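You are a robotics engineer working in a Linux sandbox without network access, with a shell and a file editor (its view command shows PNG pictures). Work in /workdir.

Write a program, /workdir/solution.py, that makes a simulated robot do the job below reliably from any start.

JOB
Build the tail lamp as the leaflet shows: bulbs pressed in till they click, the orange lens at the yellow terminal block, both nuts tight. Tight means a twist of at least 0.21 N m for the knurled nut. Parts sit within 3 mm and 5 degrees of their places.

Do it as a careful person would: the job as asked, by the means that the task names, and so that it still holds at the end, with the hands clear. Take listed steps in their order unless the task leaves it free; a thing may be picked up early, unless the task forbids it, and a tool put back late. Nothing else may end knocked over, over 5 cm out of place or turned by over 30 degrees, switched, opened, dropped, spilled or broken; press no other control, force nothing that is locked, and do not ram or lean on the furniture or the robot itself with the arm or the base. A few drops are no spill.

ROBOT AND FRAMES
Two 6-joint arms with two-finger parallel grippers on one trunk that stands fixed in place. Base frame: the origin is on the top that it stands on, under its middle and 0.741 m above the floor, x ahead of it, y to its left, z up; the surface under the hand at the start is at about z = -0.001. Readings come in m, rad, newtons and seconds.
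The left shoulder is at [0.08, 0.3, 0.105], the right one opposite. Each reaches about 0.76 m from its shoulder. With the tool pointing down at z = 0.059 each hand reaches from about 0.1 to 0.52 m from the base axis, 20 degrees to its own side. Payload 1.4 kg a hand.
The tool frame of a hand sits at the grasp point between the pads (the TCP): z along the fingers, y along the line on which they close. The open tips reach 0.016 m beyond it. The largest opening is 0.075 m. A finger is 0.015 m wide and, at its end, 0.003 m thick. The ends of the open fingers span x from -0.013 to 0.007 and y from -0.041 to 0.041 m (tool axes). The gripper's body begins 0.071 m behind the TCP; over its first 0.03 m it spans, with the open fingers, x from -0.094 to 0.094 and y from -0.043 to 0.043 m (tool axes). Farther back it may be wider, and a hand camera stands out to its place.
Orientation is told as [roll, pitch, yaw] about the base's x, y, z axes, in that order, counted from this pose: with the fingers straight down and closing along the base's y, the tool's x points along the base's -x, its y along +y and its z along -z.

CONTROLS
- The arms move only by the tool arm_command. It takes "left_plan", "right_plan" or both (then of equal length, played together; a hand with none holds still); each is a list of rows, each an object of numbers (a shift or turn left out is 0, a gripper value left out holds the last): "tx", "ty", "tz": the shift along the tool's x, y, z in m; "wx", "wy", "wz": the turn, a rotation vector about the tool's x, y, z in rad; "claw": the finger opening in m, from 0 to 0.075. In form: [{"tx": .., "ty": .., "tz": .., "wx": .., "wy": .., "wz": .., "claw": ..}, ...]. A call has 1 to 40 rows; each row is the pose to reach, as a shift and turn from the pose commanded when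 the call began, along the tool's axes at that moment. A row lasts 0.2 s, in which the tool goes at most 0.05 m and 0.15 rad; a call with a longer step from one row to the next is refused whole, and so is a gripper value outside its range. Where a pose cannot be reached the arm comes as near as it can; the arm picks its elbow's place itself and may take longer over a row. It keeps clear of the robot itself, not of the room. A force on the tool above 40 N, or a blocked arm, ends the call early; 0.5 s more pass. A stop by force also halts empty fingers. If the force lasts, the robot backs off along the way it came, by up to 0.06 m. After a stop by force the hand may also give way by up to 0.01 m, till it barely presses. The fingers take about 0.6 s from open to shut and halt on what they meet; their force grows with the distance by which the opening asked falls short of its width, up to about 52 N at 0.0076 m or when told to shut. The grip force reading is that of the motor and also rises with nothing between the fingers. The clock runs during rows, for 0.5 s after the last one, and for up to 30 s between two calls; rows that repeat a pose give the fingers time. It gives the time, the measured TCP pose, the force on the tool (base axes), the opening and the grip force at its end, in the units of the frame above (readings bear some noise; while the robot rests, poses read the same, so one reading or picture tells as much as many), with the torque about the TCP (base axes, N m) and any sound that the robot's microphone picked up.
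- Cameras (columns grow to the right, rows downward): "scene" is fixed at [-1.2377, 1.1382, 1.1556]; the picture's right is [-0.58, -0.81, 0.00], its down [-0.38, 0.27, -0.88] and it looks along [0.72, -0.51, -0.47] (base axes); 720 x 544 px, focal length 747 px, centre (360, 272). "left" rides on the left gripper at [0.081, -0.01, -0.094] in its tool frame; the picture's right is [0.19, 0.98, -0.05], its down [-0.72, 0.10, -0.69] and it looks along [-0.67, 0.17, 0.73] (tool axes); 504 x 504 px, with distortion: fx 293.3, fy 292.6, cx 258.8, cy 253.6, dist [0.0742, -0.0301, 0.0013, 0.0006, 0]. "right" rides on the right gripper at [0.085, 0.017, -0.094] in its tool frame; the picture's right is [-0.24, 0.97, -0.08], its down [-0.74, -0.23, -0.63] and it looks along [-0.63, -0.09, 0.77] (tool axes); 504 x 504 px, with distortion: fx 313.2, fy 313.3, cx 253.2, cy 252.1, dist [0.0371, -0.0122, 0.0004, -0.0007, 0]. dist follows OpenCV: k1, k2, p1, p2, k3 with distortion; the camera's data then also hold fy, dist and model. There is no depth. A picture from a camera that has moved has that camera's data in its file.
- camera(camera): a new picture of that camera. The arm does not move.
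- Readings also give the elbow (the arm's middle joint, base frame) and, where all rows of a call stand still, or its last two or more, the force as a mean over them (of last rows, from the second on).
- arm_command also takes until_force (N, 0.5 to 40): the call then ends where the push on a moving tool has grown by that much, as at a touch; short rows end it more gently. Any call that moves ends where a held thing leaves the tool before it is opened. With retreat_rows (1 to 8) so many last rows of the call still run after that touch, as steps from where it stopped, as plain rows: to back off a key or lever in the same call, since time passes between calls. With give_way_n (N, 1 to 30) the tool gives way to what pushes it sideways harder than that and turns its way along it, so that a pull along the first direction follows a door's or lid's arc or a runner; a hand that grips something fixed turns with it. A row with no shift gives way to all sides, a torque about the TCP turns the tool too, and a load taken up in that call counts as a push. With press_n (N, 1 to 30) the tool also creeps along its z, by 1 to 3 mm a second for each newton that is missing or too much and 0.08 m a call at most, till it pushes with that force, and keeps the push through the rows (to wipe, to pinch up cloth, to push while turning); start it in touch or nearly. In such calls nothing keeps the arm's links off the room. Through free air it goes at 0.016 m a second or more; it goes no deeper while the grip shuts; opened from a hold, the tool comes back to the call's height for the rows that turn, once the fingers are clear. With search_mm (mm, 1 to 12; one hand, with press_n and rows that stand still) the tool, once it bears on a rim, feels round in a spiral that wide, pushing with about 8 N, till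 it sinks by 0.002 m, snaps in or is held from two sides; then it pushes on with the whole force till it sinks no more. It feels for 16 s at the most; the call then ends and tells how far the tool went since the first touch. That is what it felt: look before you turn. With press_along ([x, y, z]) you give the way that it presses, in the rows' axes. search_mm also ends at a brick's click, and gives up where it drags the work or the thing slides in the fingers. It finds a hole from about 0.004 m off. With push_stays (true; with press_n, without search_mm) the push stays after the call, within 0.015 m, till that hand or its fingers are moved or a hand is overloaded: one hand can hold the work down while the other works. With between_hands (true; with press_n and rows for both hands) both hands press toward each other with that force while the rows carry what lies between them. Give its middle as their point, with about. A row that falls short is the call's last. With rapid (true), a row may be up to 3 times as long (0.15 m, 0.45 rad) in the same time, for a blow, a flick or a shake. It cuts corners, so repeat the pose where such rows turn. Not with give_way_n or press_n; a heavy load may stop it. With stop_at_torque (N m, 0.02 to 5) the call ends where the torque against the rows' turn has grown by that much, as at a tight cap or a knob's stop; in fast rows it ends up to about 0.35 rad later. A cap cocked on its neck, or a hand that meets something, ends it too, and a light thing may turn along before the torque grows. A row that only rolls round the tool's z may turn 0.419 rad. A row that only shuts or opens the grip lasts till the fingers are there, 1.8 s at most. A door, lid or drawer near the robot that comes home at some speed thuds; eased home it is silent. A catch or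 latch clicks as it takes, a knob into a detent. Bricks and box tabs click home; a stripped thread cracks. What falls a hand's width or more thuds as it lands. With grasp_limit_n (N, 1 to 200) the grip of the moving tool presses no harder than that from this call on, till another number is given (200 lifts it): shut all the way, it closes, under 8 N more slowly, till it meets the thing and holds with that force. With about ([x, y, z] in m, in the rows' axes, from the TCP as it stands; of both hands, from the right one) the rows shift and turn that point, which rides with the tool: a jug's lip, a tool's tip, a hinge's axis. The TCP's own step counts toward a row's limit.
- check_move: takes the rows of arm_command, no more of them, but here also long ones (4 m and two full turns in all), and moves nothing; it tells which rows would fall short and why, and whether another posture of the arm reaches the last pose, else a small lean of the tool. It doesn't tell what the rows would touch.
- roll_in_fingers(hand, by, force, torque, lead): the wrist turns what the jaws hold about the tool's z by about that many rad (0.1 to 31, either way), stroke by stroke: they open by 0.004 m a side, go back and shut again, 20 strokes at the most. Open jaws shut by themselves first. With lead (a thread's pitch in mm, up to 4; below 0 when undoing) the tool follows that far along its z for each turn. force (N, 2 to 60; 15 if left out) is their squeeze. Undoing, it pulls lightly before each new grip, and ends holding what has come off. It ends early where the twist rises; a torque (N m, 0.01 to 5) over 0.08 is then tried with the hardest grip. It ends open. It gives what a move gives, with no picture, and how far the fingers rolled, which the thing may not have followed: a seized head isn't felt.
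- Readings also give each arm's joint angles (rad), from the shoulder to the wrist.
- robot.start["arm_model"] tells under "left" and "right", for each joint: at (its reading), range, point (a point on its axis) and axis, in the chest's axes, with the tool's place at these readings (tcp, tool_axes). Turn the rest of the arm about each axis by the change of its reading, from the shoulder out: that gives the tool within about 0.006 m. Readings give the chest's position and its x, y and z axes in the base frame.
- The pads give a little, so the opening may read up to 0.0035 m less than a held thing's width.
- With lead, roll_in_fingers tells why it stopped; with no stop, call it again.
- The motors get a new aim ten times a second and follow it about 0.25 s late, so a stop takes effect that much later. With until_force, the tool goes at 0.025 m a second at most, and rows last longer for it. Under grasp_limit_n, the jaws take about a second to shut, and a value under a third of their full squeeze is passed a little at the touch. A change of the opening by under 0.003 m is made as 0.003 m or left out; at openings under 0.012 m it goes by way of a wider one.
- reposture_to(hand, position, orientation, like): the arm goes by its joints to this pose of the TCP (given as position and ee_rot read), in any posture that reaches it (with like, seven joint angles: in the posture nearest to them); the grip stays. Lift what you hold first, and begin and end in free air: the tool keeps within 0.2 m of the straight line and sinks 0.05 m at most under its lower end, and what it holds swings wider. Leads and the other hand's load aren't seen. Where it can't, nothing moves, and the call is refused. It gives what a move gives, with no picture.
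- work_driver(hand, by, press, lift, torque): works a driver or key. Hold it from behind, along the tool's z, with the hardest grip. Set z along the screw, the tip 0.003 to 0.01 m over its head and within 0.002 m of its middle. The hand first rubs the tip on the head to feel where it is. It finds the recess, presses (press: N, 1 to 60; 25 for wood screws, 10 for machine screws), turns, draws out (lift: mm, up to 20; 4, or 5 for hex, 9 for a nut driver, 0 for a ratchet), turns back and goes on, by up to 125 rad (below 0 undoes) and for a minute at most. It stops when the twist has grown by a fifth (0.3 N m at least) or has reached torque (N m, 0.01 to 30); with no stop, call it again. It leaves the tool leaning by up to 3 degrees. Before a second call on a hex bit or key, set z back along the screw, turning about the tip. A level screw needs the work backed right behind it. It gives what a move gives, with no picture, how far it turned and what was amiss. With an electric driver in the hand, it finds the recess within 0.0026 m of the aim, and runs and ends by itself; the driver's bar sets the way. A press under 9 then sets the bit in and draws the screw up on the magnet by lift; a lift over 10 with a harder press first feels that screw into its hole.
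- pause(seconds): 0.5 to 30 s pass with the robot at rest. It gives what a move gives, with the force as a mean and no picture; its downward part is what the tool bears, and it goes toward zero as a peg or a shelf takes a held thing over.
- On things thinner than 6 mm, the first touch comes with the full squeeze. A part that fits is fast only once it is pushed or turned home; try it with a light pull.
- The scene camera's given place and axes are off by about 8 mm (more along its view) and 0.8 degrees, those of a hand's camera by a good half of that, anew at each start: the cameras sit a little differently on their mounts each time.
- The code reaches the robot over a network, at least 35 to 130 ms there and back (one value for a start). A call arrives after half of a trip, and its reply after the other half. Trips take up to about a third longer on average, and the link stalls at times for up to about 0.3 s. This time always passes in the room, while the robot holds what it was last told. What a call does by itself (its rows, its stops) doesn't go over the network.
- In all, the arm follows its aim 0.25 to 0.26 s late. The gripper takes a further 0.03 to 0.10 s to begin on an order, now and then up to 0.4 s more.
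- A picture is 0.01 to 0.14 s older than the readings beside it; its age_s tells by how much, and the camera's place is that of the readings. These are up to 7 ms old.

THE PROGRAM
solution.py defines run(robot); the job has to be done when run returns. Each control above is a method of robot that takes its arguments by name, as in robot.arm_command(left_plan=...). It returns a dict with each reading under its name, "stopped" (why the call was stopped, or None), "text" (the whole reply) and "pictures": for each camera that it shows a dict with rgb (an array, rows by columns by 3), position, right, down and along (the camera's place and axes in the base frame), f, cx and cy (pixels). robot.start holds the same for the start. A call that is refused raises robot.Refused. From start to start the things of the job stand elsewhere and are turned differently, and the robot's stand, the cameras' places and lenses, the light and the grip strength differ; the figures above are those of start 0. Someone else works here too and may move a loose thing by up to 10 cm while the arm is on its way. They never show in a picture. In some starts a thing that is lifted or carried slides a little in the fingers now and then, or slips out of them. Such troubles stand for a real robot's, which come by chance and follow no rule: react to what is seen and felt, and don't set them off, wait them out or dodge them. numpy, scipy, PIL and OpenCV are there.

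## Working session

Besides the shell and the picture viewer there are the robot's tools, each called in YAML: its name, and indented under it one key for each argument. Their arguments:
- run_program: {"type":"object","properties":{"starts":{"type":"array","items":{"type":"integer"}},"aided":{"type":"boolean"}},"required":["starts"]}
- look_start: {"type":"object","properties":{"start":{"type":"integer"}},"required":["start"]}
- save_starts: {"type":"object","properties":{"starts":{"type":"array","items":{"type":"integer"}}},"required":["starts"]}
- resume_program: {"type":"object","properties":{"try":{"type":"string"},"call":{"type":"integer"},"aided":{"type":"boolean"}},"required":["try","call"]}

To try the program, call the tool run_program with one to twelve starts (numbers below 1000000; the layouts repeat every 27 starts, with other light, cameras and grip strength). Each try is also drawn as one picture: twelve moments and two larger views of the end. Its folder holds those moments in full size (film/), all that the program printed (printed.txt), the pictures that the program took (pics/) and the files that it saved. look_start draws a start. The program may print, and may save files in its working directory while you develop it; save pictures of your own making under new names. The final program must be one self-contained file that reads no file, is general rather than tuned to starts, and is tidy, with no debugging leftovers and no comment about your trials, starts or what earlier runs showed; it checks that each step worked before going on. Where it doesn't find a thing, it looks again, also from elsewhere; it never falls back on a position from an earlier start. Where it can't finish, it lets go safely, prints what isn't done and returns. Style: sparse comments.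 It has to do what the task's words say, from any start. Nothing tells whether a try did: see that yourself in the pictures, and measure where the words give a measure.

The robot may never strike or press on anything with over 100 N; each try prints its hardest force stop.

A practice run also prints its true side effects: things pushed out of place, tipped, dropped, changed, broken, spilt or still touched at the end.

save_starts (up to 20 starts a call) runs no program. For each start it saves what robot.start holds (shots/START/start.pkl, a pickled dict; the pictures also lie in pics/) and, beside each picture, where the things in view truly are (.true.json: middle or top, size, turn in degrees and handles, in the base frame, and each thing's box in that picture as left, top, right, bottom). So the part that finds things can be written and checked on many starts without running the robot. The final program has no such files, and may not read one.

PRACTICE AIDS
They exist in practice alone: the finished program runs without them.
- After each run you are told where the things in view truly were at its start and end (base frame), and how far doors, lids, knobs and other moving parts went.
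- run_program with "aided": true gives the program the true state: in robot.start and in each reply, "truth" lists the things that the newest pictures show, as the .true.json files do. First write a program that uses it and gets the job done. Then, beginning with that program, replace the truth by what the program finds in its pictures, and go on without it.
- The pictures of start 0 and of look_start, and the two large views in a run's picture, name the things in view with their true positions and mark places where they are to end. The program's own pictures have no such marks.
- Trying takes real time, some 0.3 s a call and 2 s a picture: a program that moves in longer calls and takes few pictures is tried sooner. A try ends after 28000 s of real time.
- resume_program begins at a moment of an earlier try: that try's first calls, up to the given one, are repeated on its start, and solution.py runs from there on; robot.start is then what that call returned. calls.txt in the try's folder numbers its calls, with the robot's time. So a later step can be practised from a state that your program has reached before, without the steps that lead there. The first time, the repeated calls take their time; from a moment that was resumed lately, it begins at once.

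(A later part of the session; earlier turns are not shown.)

```bash
cd /workdir && cat src/b_shapes.py src/d_vision.py
```

```text
# ---------------------------------------------------------------- shapes, in mm at nominal size

def circle(centre, r):
    a = np.linspace(0, 2 * np.pi, int(10 + 1.1 * r), endpoint=False)
    N = np.c_[np.cos(a), np.sin(a), 0 * a]
    return np.asarray(centre) + r * N, N


def along_rim(N):
    return N[:, [1, 0, 2]] * [-1, 1, 0]


def stroke(a, b, n):
    a, b = np.array(a, float), np.array(b, float)
    return a + np.outer((np.arange(n) + 0.5) / n, b - a), np.tile(unit(b - a), (n, 1))


def joined(pieces):
    return tuple(np.concatenate(column) for column in zip(*pieces))


def span(start, step, low, high):
    step = np.where(np.abs(step) < 1e-9, 1e-9, step)
    a, b = (low - start) / step, (high - start) / step
    return np.minimum(a, b), np.maximum(a, b)


def chord(start, step, r):
    a, b = (step ** 2).sum(-1) + 1e-12, step @ start
    root = np.sqrt(np.maximum(b * b - a * (start @ start - r * r), 0))
    return (-b - root) / a, (-b + root) / a


def overlap(*spans):
    """Where rays from the eye (0) to their points (1) are inside all of the spans."""
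    low, high = np.max([s[0] for s in spans], 0), np.min([s[1] for s in spans], 0)
    return np.maximum(low, 0), np.minimum(high, 1)


def outside(a, b):
    return np.hypot(np.maximum(a, 0), np.maximum(b, 0)) + np.minimum(np.maximum(a, b), 0)


class Drum:
    def __init__(self, r, z0, z1, x=0.0, rims=(0, 1), bore=0.0):
        self.r, self.z, self.c, self.rims, self.bore = r, (z0, z1), np.array([x, 0.0]), rims, bore

    def edges(self, eye):
        d = eye[:2] - self.c
        half = np.arccos(min(1, self.r / (norm(d) + 1e-9)))
        pieces = []
        for a in np.arctan2(d[1], d[0]) + np.array([-half, half]):
            x, y = self.c + self.r * np.array([np.cos(a), np.sin(a)])
            count = int((self.z[1] - self.z[0]) * norm(d) / norm(eye - [*self.c, self.z[0]]) / 2) if half else 0
            pieces.append(stroke((x, y, self.z[0]), (x, y, self.z[1]), count))
        for end in self.rims:
            for r in filter(None, (self.r, self.bore)):
                P, N = circle([*self.c, self.z[end]], r)
                pieces.append((P, along_rim(N)))
        return joined(pieces)

    def hides(self, eye, P):
        d = P - eye
        low, high = overlap(chord(eye[:2] - self.c, d[:, :2], self.r - 0.2),
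                            span(eye[2], d[:, 2], self.z[0] + 0.2, self.z[1] - 0.2))
        return low < high

    def distance(self, P):
        return outside(norm(P[..., :2] - self.c, axis=-1) - self.r,
                       np.maximum(self.z[0] - P[..., 2], P[..., 2] - self.z[1]))


class Ball:
    """A sphere or the cap of one above a floor; with some fullness its outline is that of a barrel."""

    def __init__(self, r, z, floor=-np.inf, fullness=0.0):
        self.r, self.c, self.floor, self.fullness = r, z * Z, floor, fullness

    def edges(self, eye):
        e = eye - self.c
        k = min(self.r / norm(e), 0.99)
        R, N = swing(Z, e), circle(0 * Z, 2 * self.r)[1]
        n = (N * np.sqrt(1 - k * k) + k * Z) @ R.T
        parts = np.c_[norm(n[:, :2], axis=1), np.abs(n[:, 2])] + 1e-9
        power = 2 - self.fullness
        gain = (parts / norm(parts, power, axis=1, keepdims=True)) ** (power - 1) / parts
        P = self.c + self.r * n * gain[:, [0, 0, 1]]
        keep = P[:, 2] > self.floor
        return P[keep], (along_rim(N) @ R.T)[keep]

    def hides(self, eye, P):
        d = P - eye
        low, high = overlap(chord(eye - self.c, d, self.r - 0.2), span(eye[2], d[:, 2], self.floor + 0.2, 1e9))
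        return low < high

    def distance(self, P):
        return np.maximum(norm(P - self.c, axis=-1) - self.r, self.floor - P[..., 2])


class Slab:
    """A flat block with rounded corners and holes along its middle line. Lips are holes that show no wall."""

    def __init__(self, a, b, z0, z1, corner=0.5, at=(0, 0), holes=(), lips=(), rims=(0, 1), step=7.0):
        self.half, self.z, self.corner, self.c = np.array([a, b]), (z0, z1), corner, np.array(at, float)
        self.holes, self.lips, self.rims = holes, lips, rims
        pieces = []
        for sign in (1, -1):
            for p, q in (((a - corner, b, 0), (corner - a, b, 0)), ((a, corner - b, 0), (a, b - corner, 0))):
                length = norm(np.subtract(p, q))
                P, T = stroke(sign * np.array(p), sign * np.array(q), int(length / step + min(length / 8, 4)) + 1)
                pieces.append((P, -along_rim(T)))
        if corner > 4:
            N = circle(0 * Z, 2)[1] @ about(Z, np.pi / 12)
            pieces.append((np.sign(N) * [a - corner, b - corner, 0] + corner * N, N))
        for x, r in (*holes, *lips):
            P, N = circle(x * X, r)
            pieces.append((P, -N))
        P, self.N = joined(pieces)
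        self.wall = (z1 - z0) * (np.arange(len(P), 0, -1) > sum(len(circle(Z, r)[0]) for _, r in lips))
        self.P = P + [*at, 0]

    def edges(self, eye):
        ray = eye - self.P - self.z[1] * Z
        wall_px = 290 * self.wall * (ray * self.N).sum(1) / (ray ** 2).sum(1)
        pieces = [(self.P[:0], self.N[:0])]
        for end in self.rims:
            facing = (eye[2] > self.z[end]) == bool(end)
            keep = (wall_px > 1.8) | (facing & (wall_px < 0.9))
            pieces.append((self.P[keep] + self.z[end] * Z, along_rim(self.N[keep])))
        return joined(pieces)

    def hides(self, eye, P):
        d = P - eye
        inner = self.half - 0.3 * self.corner - 0.2
        low, high = overlap(*(span(eye[i] - self.c[i], d[:, i], -inner[i], inner[i]) for i in (0, 1)),
                            span(eye[2], d[:, 2], self.z[0] + 0.1, self.z[1] - 0.1))
        hidden = low < high
        ends = eye[:2] - self.c + np.stack([low, high])[..., None] * d[:, :2]
        for x, r in self.holes:
            hidden &= (norm(ends - [x, 0], axis=-1) > r + 0.2).any(0)
        for x, r in self.lips:
            hidden &= norm(ends[0] - [x, 0], axis=-1) > r + 0.2
        return hidden

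    def distance(self, P):
        q = np.abs(P[..., :2] - self.c) - self.half + self.corner
        return outside(outside(q[..., 0], q[..., 1]) - self.corner,
                       np.maximum(self.z[0] - P[..., 2], P[..., 2] - self.z[1]))


SOCKETS, STUDS = (-56.0, 0.0, 56.0), (-112.0, 112.0)
DECK, STUD_TOP, BOARD = 25.0, 55.0, 8.0
GLASS, GLASS_R = 25.7, 11.0
LEAFLET_LEAN = np.radians(60)
BLOCK = np.array([-82.5, -38.0, 20.0])
STUD_HOLES = [(x, 3.25) for x in STUDS]
SHAPES = {
    'housing': [Slab(131, 30, 0, DECK, 8.4, holes=[(x, 7.45) for x in SOCKETS], rims=(1,))]
               + [Drum(2.85, DECK, STUD_TOP - 1.5, x, rims=()) for x in STUDS],
    'block': [Slab(16.5, 8, 3, BLOCK[2], at=BLOCK[:2], rims=()), Slab(13, 3, 9, 12, at=(BLOCK[0], -49), rims=())],
    'board': [Slab(204.3, 124.3, 0, 0.3, rims=(1,), step=9), Slab(210, 130, -BOARD, 0, rims=())],
    'holders': [Slab(13.5, 13.5, 0, 9, at=(-110, y), rims=()) for y in (-55, 0, 55)],
    'leaflet': [Slab(a, b, -3, 0, at=(0, y), rims=(1,), step=20)
                for a, b, y in ((210, 151, 151), (67.5, 132, 142), (204, 44, 142))],
    'reflector': [Slab(128, 28, 0, 4, 8.5, holes=STUD_HOLES + [(x, 9) for x in SOCKETS])],
    'gasket': [Slab(128, 28, 0, 6, 8.5, holes=STUD_HOLES + [(x, 21) for x in SOCKETS])],
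    'bezel': [Slab(128, 28, 0, 5, 8.5, holes=STUD_HOLES, lips=[(x, r) for x in SOCKETS for r in (21.7, 24.2)])],
    'lens': [Drum(20.3, 0, 6.5, rims=(0,)), Drum(24.5, 6.5, 9), Drum(20.5, 9, 22), Ball(38, -10, 22)],
    'bulb': [Drum(7, 0, 16, rims=(0,)), Ball(GLASS_R, GLASS, fullness=0.2)],
    'glass': [Ball(GLASS_R, 0)],
    'nut': [Drum(8, 0, 5.5, rims=(0,)), Drum(13, 5.5, 16, bore=2.8)],
}
MIDDLE_AND_REACH = {'housing': (20, 140), 'block': (20, 115), 'board': (0, 250), 'holders': (0, 145),
                    'leaflet': (0, 380), 'reflector': (2, 132), 'gasket': (3, 132), 'bezel': (2, 132),
                    'lens': (14, 27), 'bulb': (GLASS, 27), 'glass': (0, 12), 'nut': (10, 16)}
PLATES = ('reflector', 'gasket', 'bezel')
LOAD_BALLS = {'lens': np.array([(x, y, 12, 14) for x in (-9, 9) for y in (-9, 9)]), 'nut': np.array([(0, 0, 8, 15)]),
              'bulb': np.array([(0, 0, GLASS, GLASS_R), (0, 0, 6, 9)]),
              **dict.fromkeys(PLATES, np.array([(x, y, 3, 7 + abs(x) / 20) for x in range(-120, 121, 20)
                                                for y in (-22, 0, 22)]))}
WEIGHT = {'reflector': 1.6, 'bezel': 0.7, 'gasket': 0.2}  # N


class Thing:
    def __init__(self, kind, T, k, name=None):
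        self.kind, self.k, self.name, self.shape = kind, k, name or kind, SHAPES[kind]
        self.carrier, self.relative, self.seat = None, T, None

    @property
    def T(self):
        return self.carrier.T @ self.relative if self.carrier else self.relative

    @T.setter
    def T(self, T):
        self.relative = inv(self.carrier.T) @ T if self.carrier else T

    def ride(self, carrier):
        """From now on the thing moves with the carrier, or by itself if that is None."""
        self.carrier, self.T = carrier, self.T
        return self

    def at(self, P):
        return put(self.T, np.asarray(P) * self.k)

    def local(self, P):
        return (P - self.T[:3, 3]) @ self.T[:3, :3] / self.k

    @property
    def pivot(self):
        return self.at(MIDDLE_AND_REACH[self.kind][0] * Z)

    @property
    def reach(self):
        return MIDDLE_AND_REACH[self.kind][1] * self.k

    @property
    def axis(self):
        return self.T[:3, 2]

    def hides(self, eye, P):
        eye, P = self.local(eye), self.local(P)
        return np.any([part.hides(eye, P) for part in self.shape], 0)

    def edges(self, eye):
        P, tangent = joined([part.edges(self.local(eye)) for part in self.shape])
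        P = self.at(P)
        seen = ~self.hides(eye, P)
        return P[seen], tangent[seen] @ self.T[:3, :3].T

    def distance(self, P):
        P = self.local(P)
        return self.k * np.min([part.distance(P) for part in self.shape], 0)


# The hand, in mm in the tool's frame; a finger's y counts outward from its pad.
TIP = 0.016
FINGER_SECTIONS = [(16.5, -5, 3), (-6, -23, 6.5), (-30, -50, 17), (-44, -76, 24), (-51, -93, 29), (-63, -93, 29)]
FINGER_BALLS = np.array(
    [(x, 1.5, 14.5, 1.6) for x in (5.5, 1.5, -3)] + [(x, 2, 9, 2.2) for x in (5, -1, -7)]
    + [(x, 2.5, 2, 2.7) for x in (4.5, -4, -12.5)] + [(x, 3, -7, 3.5) for x in (4, -8, -20)]
    + [(x, 5.5, -19, 6) for x in (2, -13, -28)] + [(x, 9, -35, 10) for x in (-2, -23, -44)]
    + [(x, y, -56, 8) for x in (0, -30, -60, -86) for y in (6, 21)])
BODY_BALLS = np.array([(x, y, -75, 13) for x in (-4, -40, -76) for y in (-31, 0, 31)]
                      + [(-44, 0, z, 33) for z in (-105, -135, -170)] + [(10, 0, -121, 12), (45, 0, -116, 14)])


def hand_balls(gap):
    fingers = [(FINGER_BALLS * MM + [0, gap / 2, 0, 0]) * [1, side, 1, 1] for side in (1, -1)]
    return np.vstack(fingers + [BODY_BALLS * MM])


def hand_hulls(gap):
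    rings = [grid((7.3, x), (0, y), (z,)) * MM + gap / 2 * Y for z, x, y in FINGER_SECTIONS]
    hulls = [np.vstack(pair) * [1, side, 1] for pair in zip(rings, rings[1:]) for side in (1, -1)]
    return hulls + [grid((11, -90), (-48, 48), (-60, -87)) * MM]


# ---------------------------------------------------------------- pictures

def greenness(rgb):
    return np.log((rgb[..., 1] + 10) / (rgb[..., 0] + 10))


def looks(tint, rgb):
    r, g, b = np.moveaxis(rgb, -1, 0)
    value = rgb.max(-1)
    saturation, warmth = 1 - (rgb.min(-1) + 1) / (value + 1), (g - b) / np.maximum(r - b, 1)
    return {'white': (saturation < 0.3) & (value > 80),
            'red': (r == value) & (saturation > 0.45) & (warmth < 0.22),
            'orange': (saturation > 0.45) & (warmth > 0.25) & (warmth < 0.9),
            'brass': (saturation > 0.3) & (warmth > 0.3) & (warmth < 1.4),
            'cork': (saturation > 0.3) & (warmth > 0.2) & (warmth < 0.9) & (value > 75),
            'black': (saturation < 0.3) | (value < 75)}[tint]


class View:
    """One picture with its camera. T takes camera coordinates to the base frame."""
    BINS = 8

    def __init__(self, picture):
        self.rgb = np.ascontiguousarray(picture['rgb'])
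        self.focal = np.array([picture['f'], picture.get('fy', picture['f'])])
        self.centre = np.array([picture['cx'], picture['cy']]) - 0.5
        self.distortion = [float(v) for v in picture.get('dist', np.zeros(5))]
        axes = np.column_stack([picture['right'], picture['down'], picture['along']])
        self.T = pose(picture['position'], Rotation.from_matrix(axes).as_matrix())
        self.image = cv2.GaussianBlur(self.rgb.astype(np.float32), (0, 0), 0.7)
        self.free = np.zeros(self.rgb.shape[:2], np.uint8)
        self.free[3:-3, 3:-3] = 1
        self.maps, self.distances = {}, None

    @property
    def eye(self):
        return self.T[:3, 3]

    pivot = eye

    def lens(self, C):
        depth = np.maximum(C[..., 2], 1e-3)
        x, y = C[..., 0] / depth, C[..., 1] / depth
        k1, k2, p1, p2, k3 = self.distortion
        r = np.minimum(x * x + y * y, 2.2)
        gain = 1 + r * (k1 + r * (k2 + r * k3)) + 2 * np.clip(p1 * y + p2 * x, -0.01, 0.01)
        return np.stack([x * gain + p2 * r, y * gain + p1 * r], -1) * self.focal + self.centre

    def project(self, P):
        return self.lens((P - self.eye) @ self.T[:3, :3])

    def cells(self, uv):
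        rows, columns = self.free.shape
        return np.clip(uv[..., 1] + 0.5, 0, rows - 1).astype(int), np.clip(uv[..., 0] + 0.5, 0, columns - 1).astype(int)

    def sees(self, P):
        return (self.free[self.cells(self.project(P))] > 0) & ((P - self.eye) @ self.T[:3, 2] > 0.02)

    def colours(self, uv):
        uv = uv.astype(np.float32)
        flat = uv.reshape(-1, uv.shape[-2], 2)
        return cv2.remap(self.image, flat, None, cv2.INTER_LINEAR, borderMode=cv2.BORDER_REPLICATE).reshape(
            uv.shape[:-1] + (3,))

    def blank(self, P, margin):
        """Leaves out what the convex hull of the points covers."""
        P = P[(P - self.eye) @ self.T[:3, 2] > 0.02]
        if len(P) > 2:
            hull = cv2.convexHull(np.clip(self.project(P), -3000, 3000).round().astype(np.int32))
            cv2.fillConvexPoly(self.free, hull, 0)
            cv2.polylines(self.free, [hull], True, 0, 2 * margin)

    def edge_distances(self):
        if self.distances is None:
            root = 16 * np.sqrt(cv2.GaussianBlur(self.image, (0, 0), 0.7) + 8)
            gx, gy = (cv2.Sobel(root, cv2.CV_32F, *order, scale=0.125) for order in ((1, 0), (0, 1)))
            xx, yy, xy = (cv2.transform(a * b, np.ones((1, 3))) for a, b in ((gx, gx), (gy, gy), (gx, gy)))
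            normal, strength = 0.5 * np.arctan2(2 * xy, xx - yy), np.sqrt(xx + yy)
            floor = max(2.0, 3.0 * float(np.percentile(strength[::4, ::4], 30)))
            parts = [(20 * strength * f(normal)).astype(np.int16) for f in (np.cos, np.sin)]
            found = cv2.Canny(*parts, 20 * floor, 34 * floor, L2gradient=True) > 0
            slot = np.floor(normal / np.pi * self.BINS).astype(int) % self.BINS
            self.distances = np.array([np.minimum(8 * cv2.distanceTransform(
                np.uint8(~(found & ((slot == b) | (slot == (b - 1) % self.BINS)))), cv2.DIST_L2, 3), 255)
                for b in range(self.BINS)], np.uint8)
        return self.distances

    def edge_map(self, blur):
        """For each edge direction: how near an edge is, less what chance would give round about."""
        if blur not in self.maps:
            table = (120 * np.exp(-0.5 * (np.arange(256) / 8 / blur) ** 2)).astype(np.uint8)
            size = int(16 + 10 * blur)
            near = [cv2.LUT(d, table) for d in self.edge_distances()]
            self.maps[blur] = np.array([m.view(np.int8) - cv2.blur(m, (size, size)).view(np.int8) for m in near])
        return self.maps[blur]

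    def normals(self, P, tangent):
        uv = self.project(P)
        t = unit(self.project(P + 2e-4 * tangent) - uv)
        return uv, np.stack([-t[..., 1], t[..., 0]], -1)

    def evidence(self, uv, normal, blur):
        slot = np.round(np.arctan2(normal[..., 1], normal[..., 0]) / np.pi * self.BINS).astype(int) % self.BINS
        cells = self.cells(uv)
        return self.edge_map(blur)[(slot, *cells)] * self.free[cells] / 120

    def match(self, P, tangent, reach, green_inside=False):
        """The likeliest picture edge across each model point: its place, normal and weight."""
        uv, normal = self.normals(P, tangent)
        steps = np.arange(-reach - 1, reach + 1.01, 0.5)
        across = uv[:, None] + normal[:, None] * steps[:, None]
        sideways = normal[:, None, ::-1] * [1, -1]
        profile = sum(self.colours(across + k * sideways) for k in (-1, 0, 1)) / 3
        slope = norm(profile[:, 2:] - profile[:, :-2], axis=2)
        slope *= 8 / np.sqrt(profile.mean((1, 2)) + 8)[:, None]
        inner = slope[:, 1:-1]
        merit = np.sqrt(inner) * np.exp(-0.8 * (steps[2:-2] / reach) ** 2)
        merit *= (inner >= slope[:, :-2]) & (inner > slope[:, 2:]) & (inner > 2)
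        if green_inside:
            green = greenness(profile)
            merit *= green[:, :-4] - green[:, 4:] > 0.08
        best, rows = merit.argmax(1), np.arange(len(P))
        a, b, c = (slope[rows, best + i] for i in range(3))
        found = merit[rows, best] > 0
        shift = np.where(found, steps[best + 2] + 0.25 * (a - c) / np.minimum(a - 2 * b + c, -1e-6), 0)
        return uv + normal * shift[:, None], normal, found * np.minimum(b / 6, 1)


def unhidden(view, P, things):
    keep = np.ones(len(P), bool)
    if len(P):
        middle = P.mean(0)
        spread = norm(P - middle, axis=1).max()
        for thing in things:
            if to_segment(thing.pivot, view.eye, middle) < thing.reach + spread:
                keep &= ~thing.hides(view.eye, P)
    return keep


def outline(thing, view, scene):
    """The edge points that the view shows, except where they graze something in front."""
    P, tangent = thing.edges(view.eye)
    keep = view.sees(P)
    P, tangent = P[keep], tangent[keep]
    aside = np.cross(tangent, P - view.eye)
    aside = 0.008 * aside + 0.002 * unit(aside)
    others = [other for other in scene if other is not thing and other.T[2, 3] > thing.T[2, 3] - 0.002]
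    keep = unhidden(view, np.vstack([P + aside, P - aside]), others).reshape(2, -1).all(0)
    keep &= unhidden(view, P, [other for other in scene if other is not thing])
    return P[keep], tangent[keep]


def agreement(thing, views, scene):
    """The visible points of the thing's outline, and how far the pictures bear out each."""
    pieces = [(np.zeros((0, 3)), np.zeros(0))]
    for view in views:
        P, tangent = outline(thing, view, scene)
        if len(P):
            target, normal, weight = view.match(P, tangent, 2, thing.kind == 'board')
            near = np.abs(((view.project(P) - target) * normal).sum(1)) < 0.9
            if thing.kind == 'bulb':
                local = thing.local(P)
                within = view.cells(view.project(thing.at(local * [0.65, 0.65, 0.7] + 2 * Z)))
                near &= looks('brass', view.image[within]) | (local[:, 2] > 16)
            pieces.append((P, np.minimum(1.5 * weight, 1) * near))
    return joined(pieces)


def support(thing, views, scene):
    """The share of the thing's visible outline that the pictures bear out, and its number of points."""
    good = agreement(thing, views, scene)[1]
    return good.sum() / (len(good) + 4), len(good)


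def tint_share(tint, P, views, scene):
    """For each point: the share of the views showing it in which it has that tint, and their number."""
    votes = counts = np.zeros(len(P))
    for view in views:
        shown = view.sees(P)
        shown[shown] = unhidden(view, P[shown], scene)
        votes, counts = votes + shown * looks(tint, view.image[view.cells(view.project(P))]), counts + shown
    return votes / np.maximum(counts, 1), counts


def spread(shift, rise, tilt, yaw):
    return np.diag([shift, shift, rise, tilt, tilt, yaw]) ** 2 + 1e-12 * np.eye(6)


def fit(things, views, scene, doubts, reaches=(5, 3, 2, 1.5), noise=0.7):
    """Moves the things and cameras named in doubts, within their covariances, so that outlines meet edges.

    Returns the covariance that is left for each.
    """
    slots = {body: slice(6 * i, 6 * i + 6) for i, body in enumerate(doubts)}
    prior, moved = block_diag(*map(inv, doubts.values())), np.zeros(6 * len(slots))
    for stage, reach in enumerate(reaches):
        if stage % 2 == 0:
            outlines = [(thing, view, *outline(thing, view, scene)) for thing in things for view in views]
            outlines = [(thing, view, thing.local(P), T @ thing.T[:3, :3]) for thing, view, P, T in outlines if len(P)]
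        matches = [view.match(thing.at(P), T @ thing.T[:3, :3].T, reach, thing.kind == 'board')
                   for thing, view, P, T in outlines]
        for _ in range(3):
            A, b = prior.copy(), -prior @ moved
            for (thing, view, local, _), (target, normal, weight) in zip(outlines, matches):
                P = thing.at(local)
                values = ((view.project(P + 1e-5 * np.eye(4, 3)[:, None]) - target) * normal).sum(-1)
                miss, slope = values[3], (values[:3] - values[3]).T / 1e-5
                weight = weight / (1 + (miss / max(0.45, reach / 4)) ** 2) ** (1 + (reach <= 2)) / noise ** 2
                blocks = [(slots[body], sign * np.c_[slope, np.cross(P - body.pivot, slope)])
                          for body, sign in ((thing, 1), (thing.carrier, 1), (view, -1)) if body in slots]
                for rows, J in blocks:
                    b[rows] -= J.T @ (weight * miss)
                    for columns, K in blocks:
                        A[rows, columns] += J.T @ (weight[:, None] * K)
            step = np.linalg.solve(A, b)
            moved += step
            for body, slot in slots.items():
                body.T = twist(step[slot], body.pivot) @ body.T
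    covariance = inv(A)
    return {body: covariance[slot, slot] for body, slot in slots.items()}


def rate(motions, outlines, blur):
    """How well the outlines would meet picture edges after each of the motions."""
    total = np.zeros(len(motions))
    for view, P, tangent in outlines:
        thin = len(P) // 90 + 1
        P, tangent = P[::thin], tangent[::thin]
        for first in range(0, len(motions), 2000):
            M = motions[first:first + 2000]
            uv, normal = view.normals(put(M, P), tangent @ np.swapaxes(M[:, :3, :3], 1, 2))
            total[first:first + 2000] += thin * view.evidence(uv, normal, blur).sum(1)
    return total


def best_of(rated, count):
    return [entry for _, entry in sorted(rated, key=lambda pair: -pair[0])[:count]]


def peaks(places, scores, apart, count):
    order, chosen = np.argsort(-scores)[:4000], []
    while len(order) and len(chosen) < count:
        chosen.append(order[0])
        order = order[norm(places[order] - places[order[0]], axis=1) > apart]
    return chosen


def likely_motions(things, views, scene, doubt, pivot, draws=2500, count=5):
    """Random search for the common motions of the things that bring them onto picture edges."""
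    outlines = []
    for view in views:
        P, tangent = joined([thing.edges(view.eye) for thing in things])
        uv = view.project(P)
        keep = (np.abs(uv - view.centre) < view.centre + 40).all(1)
        keep &= unhidden(view, P, scene)
        if keep.any():
            outlines.append((view, P[keep], tangent[keep]))
    root = np.linalg.cholesky(doubt)
    x = RNG.normal(size=(draws, 6)) @ root.T
    marks = things[0].pivot + things[0].reach * np.vstack([np.eye(3), -np.eye(3)])
    places = views[0].project(put(twist(x, pivot), marks)).reshape(draws, -1)
    found = []
    for best in x[peaks(places, rate(twist(x, pivot), outlines, 4), 16, count)]:
        for size, blur in ((0.3, 4), (0.15, 4), (0.1, 1.5), (0.05, 1.5)):
            near = best + size * np.r_[np.zeros((1, 6)), RNG.normal(size=(120, 6))] @ root.T
            best = near[rate(twist(near, pivot), outlines, blur).argmax()]
        found.append(twist(best, pivot))
    return found


def best_fit(thing, starts, views, scene, doubt):
    """Fits the thing from each start, leaves it at the best result and returns its support."""
    results = []
    for thing.T in starts:
        fit([thing], views, scene, {thing: doubt})
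        share, count = support(thing, views, scene)
        results.append(((share - 0.25) * count, share, thing.T))
    _, share, thing.T = max(results, key=lambda result: result[0])
    return share


def orient_bulb(bulb, axes, views, scene):
    """With the glass where it is: the likeliest poses among those with these axes, by the look of the brass base."""
    scene, start, glass, results = [other for other in scene if other is not bulb], bulb.T, bulb.pivot, []
    for axis in axes:
        bulb.T = pose(glass - GLASS * bulb.k * axis, swing(start[:3, 2], axis) @ start[:3, :3])
        spots = bulb.at(grid((-3, 3), (-3, 3), (3, 7, 11)))
        shares, counts = tint_share('brass', spots, views, [Thing('glass', pose(glass), 1.15 * bulb.k)] + scene)
        edges = sum(view.evidence(*view.normals(*outline(bulb, view, scene)), 1.5).sum() for view in views)
        results.append(((shares @ counts + 2) / (counts.sum() + 4) * (edges + 1), bulb.T))
    bulb.T = start
    return best_of(results, 3)


def track(thing, views, scene, doubt, **search):
    others = [other for other in scene if other is not thing]
    motions = likely_motions([thing], views, others, doubt, thing.pivot, **search)
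    return best_fit(thing, [thing.T] + [M @ thing.T for M in motions], views, scene, doubt)


def sweep(thing, places, views, scene, blur, tile=0.06):
    """How well the thing, turned as it is, would meet picture edges with its origin at each of the places."""
    scores, counts, start = np.zeros(len(places)), np.zeros(len(places)), thing.T
    tiles = np.floor(places[:, :2] / tile) @ [1000, 1]
    for key in np.unique(tiles):
        members = np.flatnonzero(tiles == key)
        middle = places[members].mean(0)
        thing.T = pose(middle, start[:3, :3])
        for view in views:
            if not view.sees(places[members]).any() and thing.reach < tile:
                continue
            P, tangent = thing.edges(view.eye)
            thin = len(P) // (40 if thing.reach < 0.05 else 90) + 1
            P, normal = P[::thin], view.normals(P[::thin], tangent[::thin])[1]
            shown = members[unhidden(view, places[members] - middle + thing.pivot, scene)]
            uv = view.project(P + (places[shown] - middle)[:, None])
            scores[shown] += view.evidence(uv, normal, blur).sum(1) / len(P)
            counts[shown] += view.free[view.cells(uv)].mean(1)
    thing.T = start
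    return scores / (counts + 0.7)
```

```bash
cd /workdir && cat src/e_cell.py
```

```text
# ---------------------------------------------------------------- the two arms among the things

def bearing(azimuth, tilt):
    return np.array([np.cos(azimuth) * np.sin(tilt), np.sin(azimuth) * np.sin(tilt), np.cos(tilt)])


class Cell:
    """Where things are, and how to move and look without touching them."""
    BLIND_FLOOR = 0.09

    def __init__(self, robot):
        self.robot = robot
        self.left, self.right = self.arms = Arm(robot, 'left'), Arm(robot, 'right')
        self.k = MM
        self.things = []
        self.housing = self.board = self.leaflet = None
        self.floor = self.BLIND_FLOOR
        self.racks, self.last_seen = {}, {}

    def other(self, arm):
        return self.right if arm is self.left else self.left

    @property
    def table(self):
        return self.board.at(-BOARD * Z)[2]

    def ground(self, P):
        """The height of the board or table under each of the points."""
        on_board = (np.abs(self.board.local(P)[..., :2]) < SHAPES['board'][1].half).all(-1)
        return np.where(on_board, self.board.T[2, 3], self.table)

    def add(self, kind, T, name=None):
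        self.things.append(Thing(kind, T, self.k, name))
        return self.things[-1]

    def loaded_balls(self, arm, q, gap):
        centres, radii = arm.balls(q, gap)
        if arm.held is None:
            return centres, radii
        load = LOAD_BALLS[arm.held.kind] * self.k
        return np.concatenate([centres, put(arm.tool_at(q) @ arm.grip, load[:, :3])], -2), np.r_[radii, load[:, 3]]

    def clearance(self, arm, q, gap, ignore=(), floor=None, loaded=True):
        """The least room round the arm for each of the postures q; room round the robot itself counts less."""
        centres, radii = self.loaded_balls(arm, q, gap) if loaded else arm.balls(q, gap)
        room = (centres[..., 2] - radii)[:, radii < 0.04].min(1) - (self.floor if floor is None else floor)
        for thing in self.things:
            if thing is not arm.held and thing not in ignore:
                near = norm(centres - thing.pivot, axis=-1) < thing.reach + 0.07
                gaps = np.full(near.shape, 0.07)
                gaps[near] = thing.distance(centres[near])
                room = np.minimum(room, (gaps - radii).min(1))
        upper = put(arm.links(q)[1], arm.points[1:3])
        hand = radii < 0.04
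        own = to_segment(centres[:, hand], upper[:, :1], upper[:, 1:]) - 0.046
        foot = to_segment(centres[:, hand], arm.base, arm.base + 0.1 * Z) - 0.065
        mast = to_segment(centres, 0 * Z, Z) - 0.065
        room = np.min([room, (np.minimum(own, foot) - radii[hand]).min(1), (mast - radii).min(1)], 0)
        other = self.other(arm)
        theirs, their_radii = other.balls(other.q, other.gap)
        pick = lambda r: (r > 0.005) | (np.arange(len(r)) % 3 == 0)
        mine, its = pick(radii), pick(their_radii)
        apart = norm(centres[:, mine, None] - theirs[its], axis=-1) - radii[mine, None] - their_radii[its]
        return np.minimum(room, apart.min((1, 2)) - 0.02)

    def route(self, arm, goal, gap):
        """A clear way in joint space, over raised waypoints if need be."""
        floor = min(self.floor, arm.tool[2, 3] - 0.03, arm.tool_at(goal)[2, 3] - 0.03)
        ends = self.clearance(arm, np.array([arm.q, goal]), gap, floor=floor)

        def raised(q, by):
            return arm.feasible(arm.joints_for(shifted(arm.tool_at(q), by * Z)), 0.03)

        def detours():
            yield []
            for up, down in ((0.02, 0), (0, 0.02), (0.04, 0), (0, 0.04), (0.04, 0.02), (0.05, 0.05), (0.08, 0.08),
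                             (0.13, 0.13)):
                yield [raised(arm.q, up), raised(goal, down)]
            for _ in range(60):
                middle = (arm.q + goal) / 2 + RNG.normal(size=6) * 0.35
                yield [raised(arm.q, RNG.uniform(0, 0.06)), raised(middle, 0.05), raised(goal, RNG.uniform(0, 0.06))]

        best, refusals = (-0.008, None), 0
        for via in detours():
            stops = [arm.q] + via + [goal]
            way = np.vstack([np.linspace(a, b, int(np.abs(b - a).max() / 0.04) + 2) for a, b in zip(stops, stops[1:])])
            gone = np.r_[0, np.cumsum(np.abs(np.diff(way, axis=0)).max(1))]
            wanted = np.minimum(0.014, np.minimum(ends[0] + 0.05 * gone, ends[1] + 0.05 * (gone[-1] - gone)) - 0.002)
            spare = (self.clearance(arm, way, gap, floor=floor) - wanted).min()
            if spare > best[0]:
                if self.allowed(arm, way):
                    best = (spare, way)
                else:
                    refusals += 1
            if best[0] >= 0 or refusals > 3:
                break
        return best[1]

    def allowed(self, arm, way):
        rows = arm.rows(way[np.linspace(0, len(way) - 1, min(len(way), 16)).astype(int)][1:])
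        try:
            return 'fall short' not in self.robot.check_move(**{arm.side + '_plan': rows})['text']
        except self.robot.Refused:
            return False

    def travel(self, arm, goals, gap=None):
        """Goes to the first of the postures that a clear way leads to, and returns its index."""
        arm.trim = np.eye(4)
        for index, goal in enumerate(np.reshape(goals, (-1, 6))[:6]):
            way = self.route(arm, goal, max(arm.gap, gap or 0))
            if way is not None:
                arm.bias = arm.burden(goal)
                if not arm.follow(way, 0.12 if arm.held else 0.17, claw=gap):
                    raise Setback(f'the {arm.side} arm was stopped on its way')
                return index
        raise Setback(f'the {arm.side} arm has no clear way')

    def park(self, arm):
        side = np.sign(arm.base[1])
        headings = side * np.array([0.9, 0.6, 1.2]) if arm is self.left else np.array([0.2, 0, -0.3])
        R = about(Z, headings)
        goals = arm.joints_for(pose(arm.base + R @ [0.25, 0, 0.13], R @ FINGERS_DOWN))
        if np.abs(goals - arm.q).max(1).min() > 0.1:
            self.travel(arm, goals)

    def blank_view(self, arm, picture):
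        view = View(picture)
        view.arm, view.q, view.gap = arm, arm.q + arm.play, arm.gap
        view.T = arm.tool @ arm.mount
        for hull in hand_hulls(arm.gap):
            view.blank(put(arm.tool, hull), arm.mask_margin)
        return view

    def photo(self, arm):
        picture = self.robot.camera(camera=arm.side)['pictures'][arm.side]
        view, other = self.blank_view(arm, picture), self.other(arm)
        for hull in hand_hulls(other.gap):
            view.blank(put(other.tool, hull), 4)
        for centre, r in zip(*other.balls(other.q, other.gap)):
            if r > 0.011:
                view.blank(centre + r * circle(0 * Z, 1)[1] @ swing(Z, centre - view.eye).T, 1)
        return view

    def vantages(self, arm, points, toward, distance, loose=0.3, ignore=()):
        """Postures from which the camera sees the points from about that side and distance, the best first."""
        points = np.reshape(points, (-1, 3))
        target, n = points.mean(0), 5000
        sides = unit(unit(toward) + RNG.normal(size=(n, 3)) * RNG.uniform(0.05, 0.8, (n, 1)))
        stretch, off = RNG.normal(size=n) * 0.2, RNG.normal(size=(n, 3)) * [0.2, 0.15, 0]
        rays = unit([0, -0.36, 1] + off)
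        cameras = pose(target + sides * distance * np.exp(stretch)[:, None],
                       turn(sides * RNG.uniform(-np.pi, np.pi, (n, 1))) @ swing(rays, -sides))
        q = arm.joints_for(cameras @ inv(arm.mount))
        cost = (between(sides, toward) / loose) ** 2 + (stretch / 0.2) ** 2 + (norm(off, axis=1) / 0.3) ** 2
        cost += 0.3 * ((q - arm.q) ** 2).sum(1)
        keep = np.flatnonzero(arm.leeway(q) > 0.08)
        frame = self.blank_view(arm, self.robot.start['pictures'][arm.side])
        roomy = cv2.erode(frame.free, np.ones((21, 21), np.uint8))
        cost[keep] += 12 * (1 - roomy[frame.cells(frame.lens(put(inv(cameras[keep]), points)))].mean(1))
        keep, chosen = keep[np.argsort(cost[keep])], []
        for first in range(0, len(keep), 60):
            batch = keep[first:first + 60]
            chosen += list(batch[self.clearance(arm, q[batch], arm.gap) > 0.014])
            if len(chosen) > 25:
                break
        blockers = [thing for thing in self.things if thing not in ignore]
        for i in chosen[:60]:
            frame.T = cameras[i]
            cost[i] += 8 * (1 - unhidden(frame, points, blockers).mean())
        return q[sorted(chosen[:60], key=lambda i: cost[i])]

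    def look(self, arm, points, toward=Z, distance=0.2, **options):
        self.travel(arm, self.vantages(arm, points, toward, distance, **options))
        return self.photo(arm)

    def camera_doubt(self, view, joints=np.eye(6) * 0.002 ** 2):
        J = view.arm.jacobian(view.q, view.eye)
        return J @ joints @ J.T + spread(0.3 * MM, 0.3 * MM, 0.001, 0.001)

    @property
    def lamp(self):
        return [thing for thing in self.things if self.housing in (thing, thing.carrier)]

    def anchor(self, views, loose={}):
        """Fits the cameras, the lamp and the loose things, which are given with their doubts, to the pictures."""
        doubts = {view: self.camera_doubt(view) for view in views}
        for part in self.lamp:
            if part.seat is not None:
                part.relative, doubts[part] = part.seat, spread(0.3 * MM, 0.1 * MM, 0.001, 0.002)
        doubts.update({self.housing: spread(0.0004, 0, 0, 0.003), **loose})
        fit(list(dict.fromkeys([self.board, *self.lamp, *loose])), views, self.things, doubts, (4, 3, 2, 1.5))

    def register(self, view, landmarks, doubt):
        """Finds the camera's pose from the landmarks in its picture; returns their support and its covariance."""
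        start, results = view.T, []
        for M in [np.eye(4)] + likely_motions(landmarks, [view], landmarks, doubt, view.eye):
            view.T = inv(M) @ start
            left = fit(landmarks, [view], self.things, {view: 4 * doubt})[view]
            shares, counts = np.array([support(thing, [view], self.things) for thing in landmarks]).T
            results.append(((shares - 0.25) @ counts, shares @ counts / (counts.sum() + 10), view.T, left))
        _, share, view.T, left = max(results, key=lambda result: result[0])
        return share, left


class Calibration:
    """Finds the housing and its board and, from views of them, the errors of the joints and camera mounts."""
    OFFSETS = [0.003, 0.012, 0.012, 0.04, 0.035, 0.045]
    STAND = [0.01, 0.005, 0.003, 0.006, 0.018, 0.015]
    MOUNT = np.diag([0.003, 0.003, 0.006, 0.007, 0.007, 0.007]) ** 2

    def __init__(self, cell):
        self.cell, self.views, self.sightings = cell, [], []
        self.mounts = {}
        for arm in cell.arms:
            R = np.kron(np.eye(2), arm.mount[:3, :3])
            self.mounts[arm] = (arm.mount, R @ self.MOUNT @ R.T)
        self.x = np.zeros(41)

    def run(self):
        cell = self.cell
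        self.find_housing()
        for arm in cell.arms:
            home = np.arctan2(*(arm.base - cell.housing.pivot)[1::-1])
            cell.park(cell.other(arm))
            for azimuth, tilt, distance, x, y in self.tour(arm):
                spots = cell.housing.pivot + [x, y, 0] + np.outer([-0.09, 0, 0.09], cell.housing.T[:3, 0])
                self.sight(cell.look(arm, spots, bearing(home + azimuth, tilt), distance))
            arm.mask_margin = 2
            if cell.board is None:
                self.find_board()
            self.refine()
        for arm in cell.arms:
            if sum(view.arm is arm for view, *_ in self.sightings) < 5:
                raise Setback(f'the {arm.side} arm could not be calibrated')

    def tour(self, arm):
        if arm is self.cell.left:
            return [(0, 0.4, 0.25, 0, 0), (1.3, 0.5, 0.25, 0, 0), (-1.3, 0.4, 0.27, 0, 0.03), (0.5, 0.8, 0.2, 0.04, 0),
                    (0.6, 0.4, 0.3, 0.08, 0.14), (-1.5, 0.8, 0.2, 0, 0), (1.8, 0.8, 0.22, 0, 0.05),
                    (0, 0, 0.18, 0, -0.03), (2.0, 0.4, 0.27, 0.06, 0.15), (-0.7, 0.5, 0.28, 0.05, 0.12)]
        return [(0, 0.5, 0.27, 0, 0), (0.8, 0.7, 0.26, 0, 0), (-0.8, 0.7, 0.26, 0.02, 0), (0, 1.0, 0.3, 0.03, 0),
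                (0, 0.3, 0.2, 0, -0.06), (0.6, 1.0, 0.22, 0, -0.03), (-0.7, 1.0, 0.22, 0.02, -0.03),
                (0.1, 0.75, 0.36, 0.04, -0.03), (-1.4, 0.4, 0.24, 0.03, -0.05), (1.4, 0.4, 0.24, 0.03, -0.05)]

    def find_housing(self):
        cell = self.cell
        housing = Thing('housing', np.eye(4), MM)
        for x, y in ((0.26, 0.17), (0.3, 0.3), (0.28, 0.05), (0.38, 0.17), (0.25, 0.42), (0.2, 0.15)):
            view = cell.look(cell.left, grid((x - 0.05, x + 0.05), (y - 0.15, y, y + 0.15), (0.02,)), Z, 0.3)
            places = grid(x + np.arange(-0.12, 0.12, 0.005), y + np.arange(-0.14, 0.14, 0.005), (0.003,))
            guesses = []
            for yaw in np.radians(np.arange(-130, -49, 4)):
                housing.T = pose(R=about(Z, yaw))
                scores = sweep(housing, places, [view], [], 4, tile=0.3)
                guesses += [(scores[i], pose(places[i], about(Z, yaw))) for i in peaks(places, scores, 0.025, 3)]
            doubt, starts = spread(0.008, 0.018, 0.04, 0.03), []
            for housing.T in best_of(guesses, 8):
                starts += [M @ housing.T for M in likely_motions([housing], [view], [], doubt, housing.pivot, count=2)]
            if best_fit(housing, starts, [view], [], doubt) > 0.6 and support(housing, [view], [])[1] > 120:
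                cell.housing = housing
                cell.things.append(housing)
                self.origin = pose(housing.T[:3, 3], about(Z, np.arctan2(housing.T[1, 0], housing.T[0, 0])))
                cell.leaflet = cell.add('leaflet', self.origin @ pose([0.05, 0.235, -0.01], about(X, LEAFLET_LEAN)))
                self.views.append(view)
                self.record(view)
                return self.solve()
        raise Setback('the housing was not found')

    def find_board(self):
        cell = self.cell
        views = [view for view, *_ in self.sightings]
        board, mat, guesses = Thing('board', cell.housing.T, cell.k), SHAPES['board'][0], []
        places = cell.housing.at(grid(np.arange(-120, 120, 4), np.arange(-120, 120, 4), (0,)))
        for yaw in np.radians(np.arange(-9, 10, 3)):
            poses, scores = pose(places, about(Z, yaw) @ cell.housing.T[:3, :3]), 0
            inner, outer = (put(poses, (mat.P + d * mat.N)[::3] * cell.k) for d in (-6, 6))
            for view in views:
                a, b = (greenness(view.image[view.cells(view.project(P))]) for P in (inner, outer))
                scores = scores + (np.clip(a - b, -0.2, 0.2) * view.sees(outer) * view.sees(inner)).sum(1)
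            guesses.append((scores.max(), poses[scores.argmax()]))
        board.T = max(guesses, key=lambda guess: guess[0])[1]
        for view in self.views:
            view.T = view.arm.tool_at(view.q) @ view.arm.mount
        doubts = {board: spread(0.005, 0, 0, 0.03), **dict.fromkeys(self.views, spread(0.003, 0.003, 0.012, 0.012))}
        fit([cell.housing, board], self.views, cell.things, doubts, (9, 7, 5, 3, 2))
        if support(board, views, cell.things)[0] < 0.4:
            raise Setback('the board was not found')
        cell.board = board
        cell.things.append(board)

    @property
    def landmarks(self):
        return [thing for thing in (self.cell.housing, self.cell.board) if thing]

    def sight(self, view):
        self.views.append(view)
        q = view.q + view.arm.sag(view.q)
        poses = np.array([self.seen_from_housing(x, view.arm, q) for x in self.x + 1e-5 * np.eye(len(self.x))])
        poses[:, :3, 3] *= self.cell.k
        J = twist_of(self.cell.housing.T @ poses @ inv(view.T), view.eye).T / 1e-5
        doubt = 2 * J @ self.covariance @ J.T + 4 * self.cell.camera_doubt(view)
        self.cell.register(view, self.landmarks, doubt)
        self.record(view)
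        self.solve()

    def record(self, view):
        cell = self.cell
        share, count = support(cell.housing, [view], cell.things)
        if share < 0.55 or count < (30 if cell.board else 80):
            return
        left = fit(self.landmarks, [view], cell.things, {view: spread(0.02, 0.02, 0.1, 0.1)}, (2, 1.5))[view]
        relative = inv(cell.housing.T) @ view.T
        relative[:3, 3] /= cell.k
        doubt = left + cell.camera_doubt(view, np.eye(6) * 0.0012 ** 2)
        self.sightings.append((view, view.q + view.arm.sag(view.q), relative, inv(np.linalg.cholesky(doubt))))

    def unpack(self, x):
        housing = twist(np.r_[x[:3], 0, 0, x[3]], self.origin[:3, 3]) @ self.origin
        return housing, MM * (1 + x[4]), dict(zip(self.cell.arms, x[5:].reshape(2, 3, 6)))

    def chain(self, arm, errors):
        mount = self.mounts[arm][0]
        return twist(errors[0], arm.base), errors[1], twist(errors[2], mount[:3, 3]) @ mount

    def seen_from_housing(self, x, arm, q):
        housing, k, errors = self.unpack(x)
        stand, offset, mount = self.chain(arm, errors[arm])
        relative = inv(housing) @ stand @ arm.forward(q + offset) @ mount
        relative[:3, 3] /= k
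        return relative

    def misfit(self, x):
        housing, k, errors = self.unpack(x)
        terms = [x[:4] / 0.1, [(housing[2, 3] - 0.004) / 0.015, x[4] / 0.05]]
        for arm, error in errors.items():
            stand, offset, mount = self.chain(arm, error)
            terms += [error[0] / self.STAND, error[1] / self.OFFSETS,
                      np.linalg.solve(np.linalg.cholesky(self.mounts[arm][1]), error[2])]
            own = [sighting[1:] for sighting in self.sightings if sighting[0].arm is arm]
            if own:
                q, relative, white = map(np.array, zip(*own))
                relative[:, :3, 3] *= k
                seen, expected = housing @ relative, stand @ arm.forward(q + offset) @ mount
                miss = np.einsum('nij,nj->ni', white, np.c_[(seen - expected)[:, :3, 3], turn_of(seen @ inv(expected))])
                terms.append((miss / (1 + (miss ** 2).sum(1, keepdims=True) / 25) ** 0.35).ravel())
        return np.concatenate(terms)

    def solve(self):
        cell = self.cell
        result = least_squares(self.misfit, self.x, x_scale=0.01, max_nfev=25, ftol=1e-4)
        self.x, self.covariance = result.x, inv(result.jac.T @ result.jac)
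        housing, k, errors = self.unpack(self.x)
        if cell.board:
            relative = inv(cell.housing.T) @ cell.board.T
            cell.board.T, cell.board.k = housing @ pose(relative[:3, 3] * k / cell.k, relative[:3, :3]), k
        cell.housing.T, cell.housing.k, cell.k = housing, k, k
        for arm in cell.arms:
            arm.stand, arm.offset, arm.mount = self.chain(arm, errors[arm])

    def refine(self):
        cell = self.cell
        for _ in range(2):
            for view in self.views:
                view.T = view.arm.tool_at(view.q) @ view.arm.mount
            doubts = {view: spread(0.005, 0.005, 0.02, 0.02) for view in self.views}
            fit(self.landmarks, self.views, cell.things, {cell.board: spread(0.003, 0, 0, 0.01), **doubts})
            self.sightings = []
            for view in self.views:
                self.record(view)
            self.solve()
```

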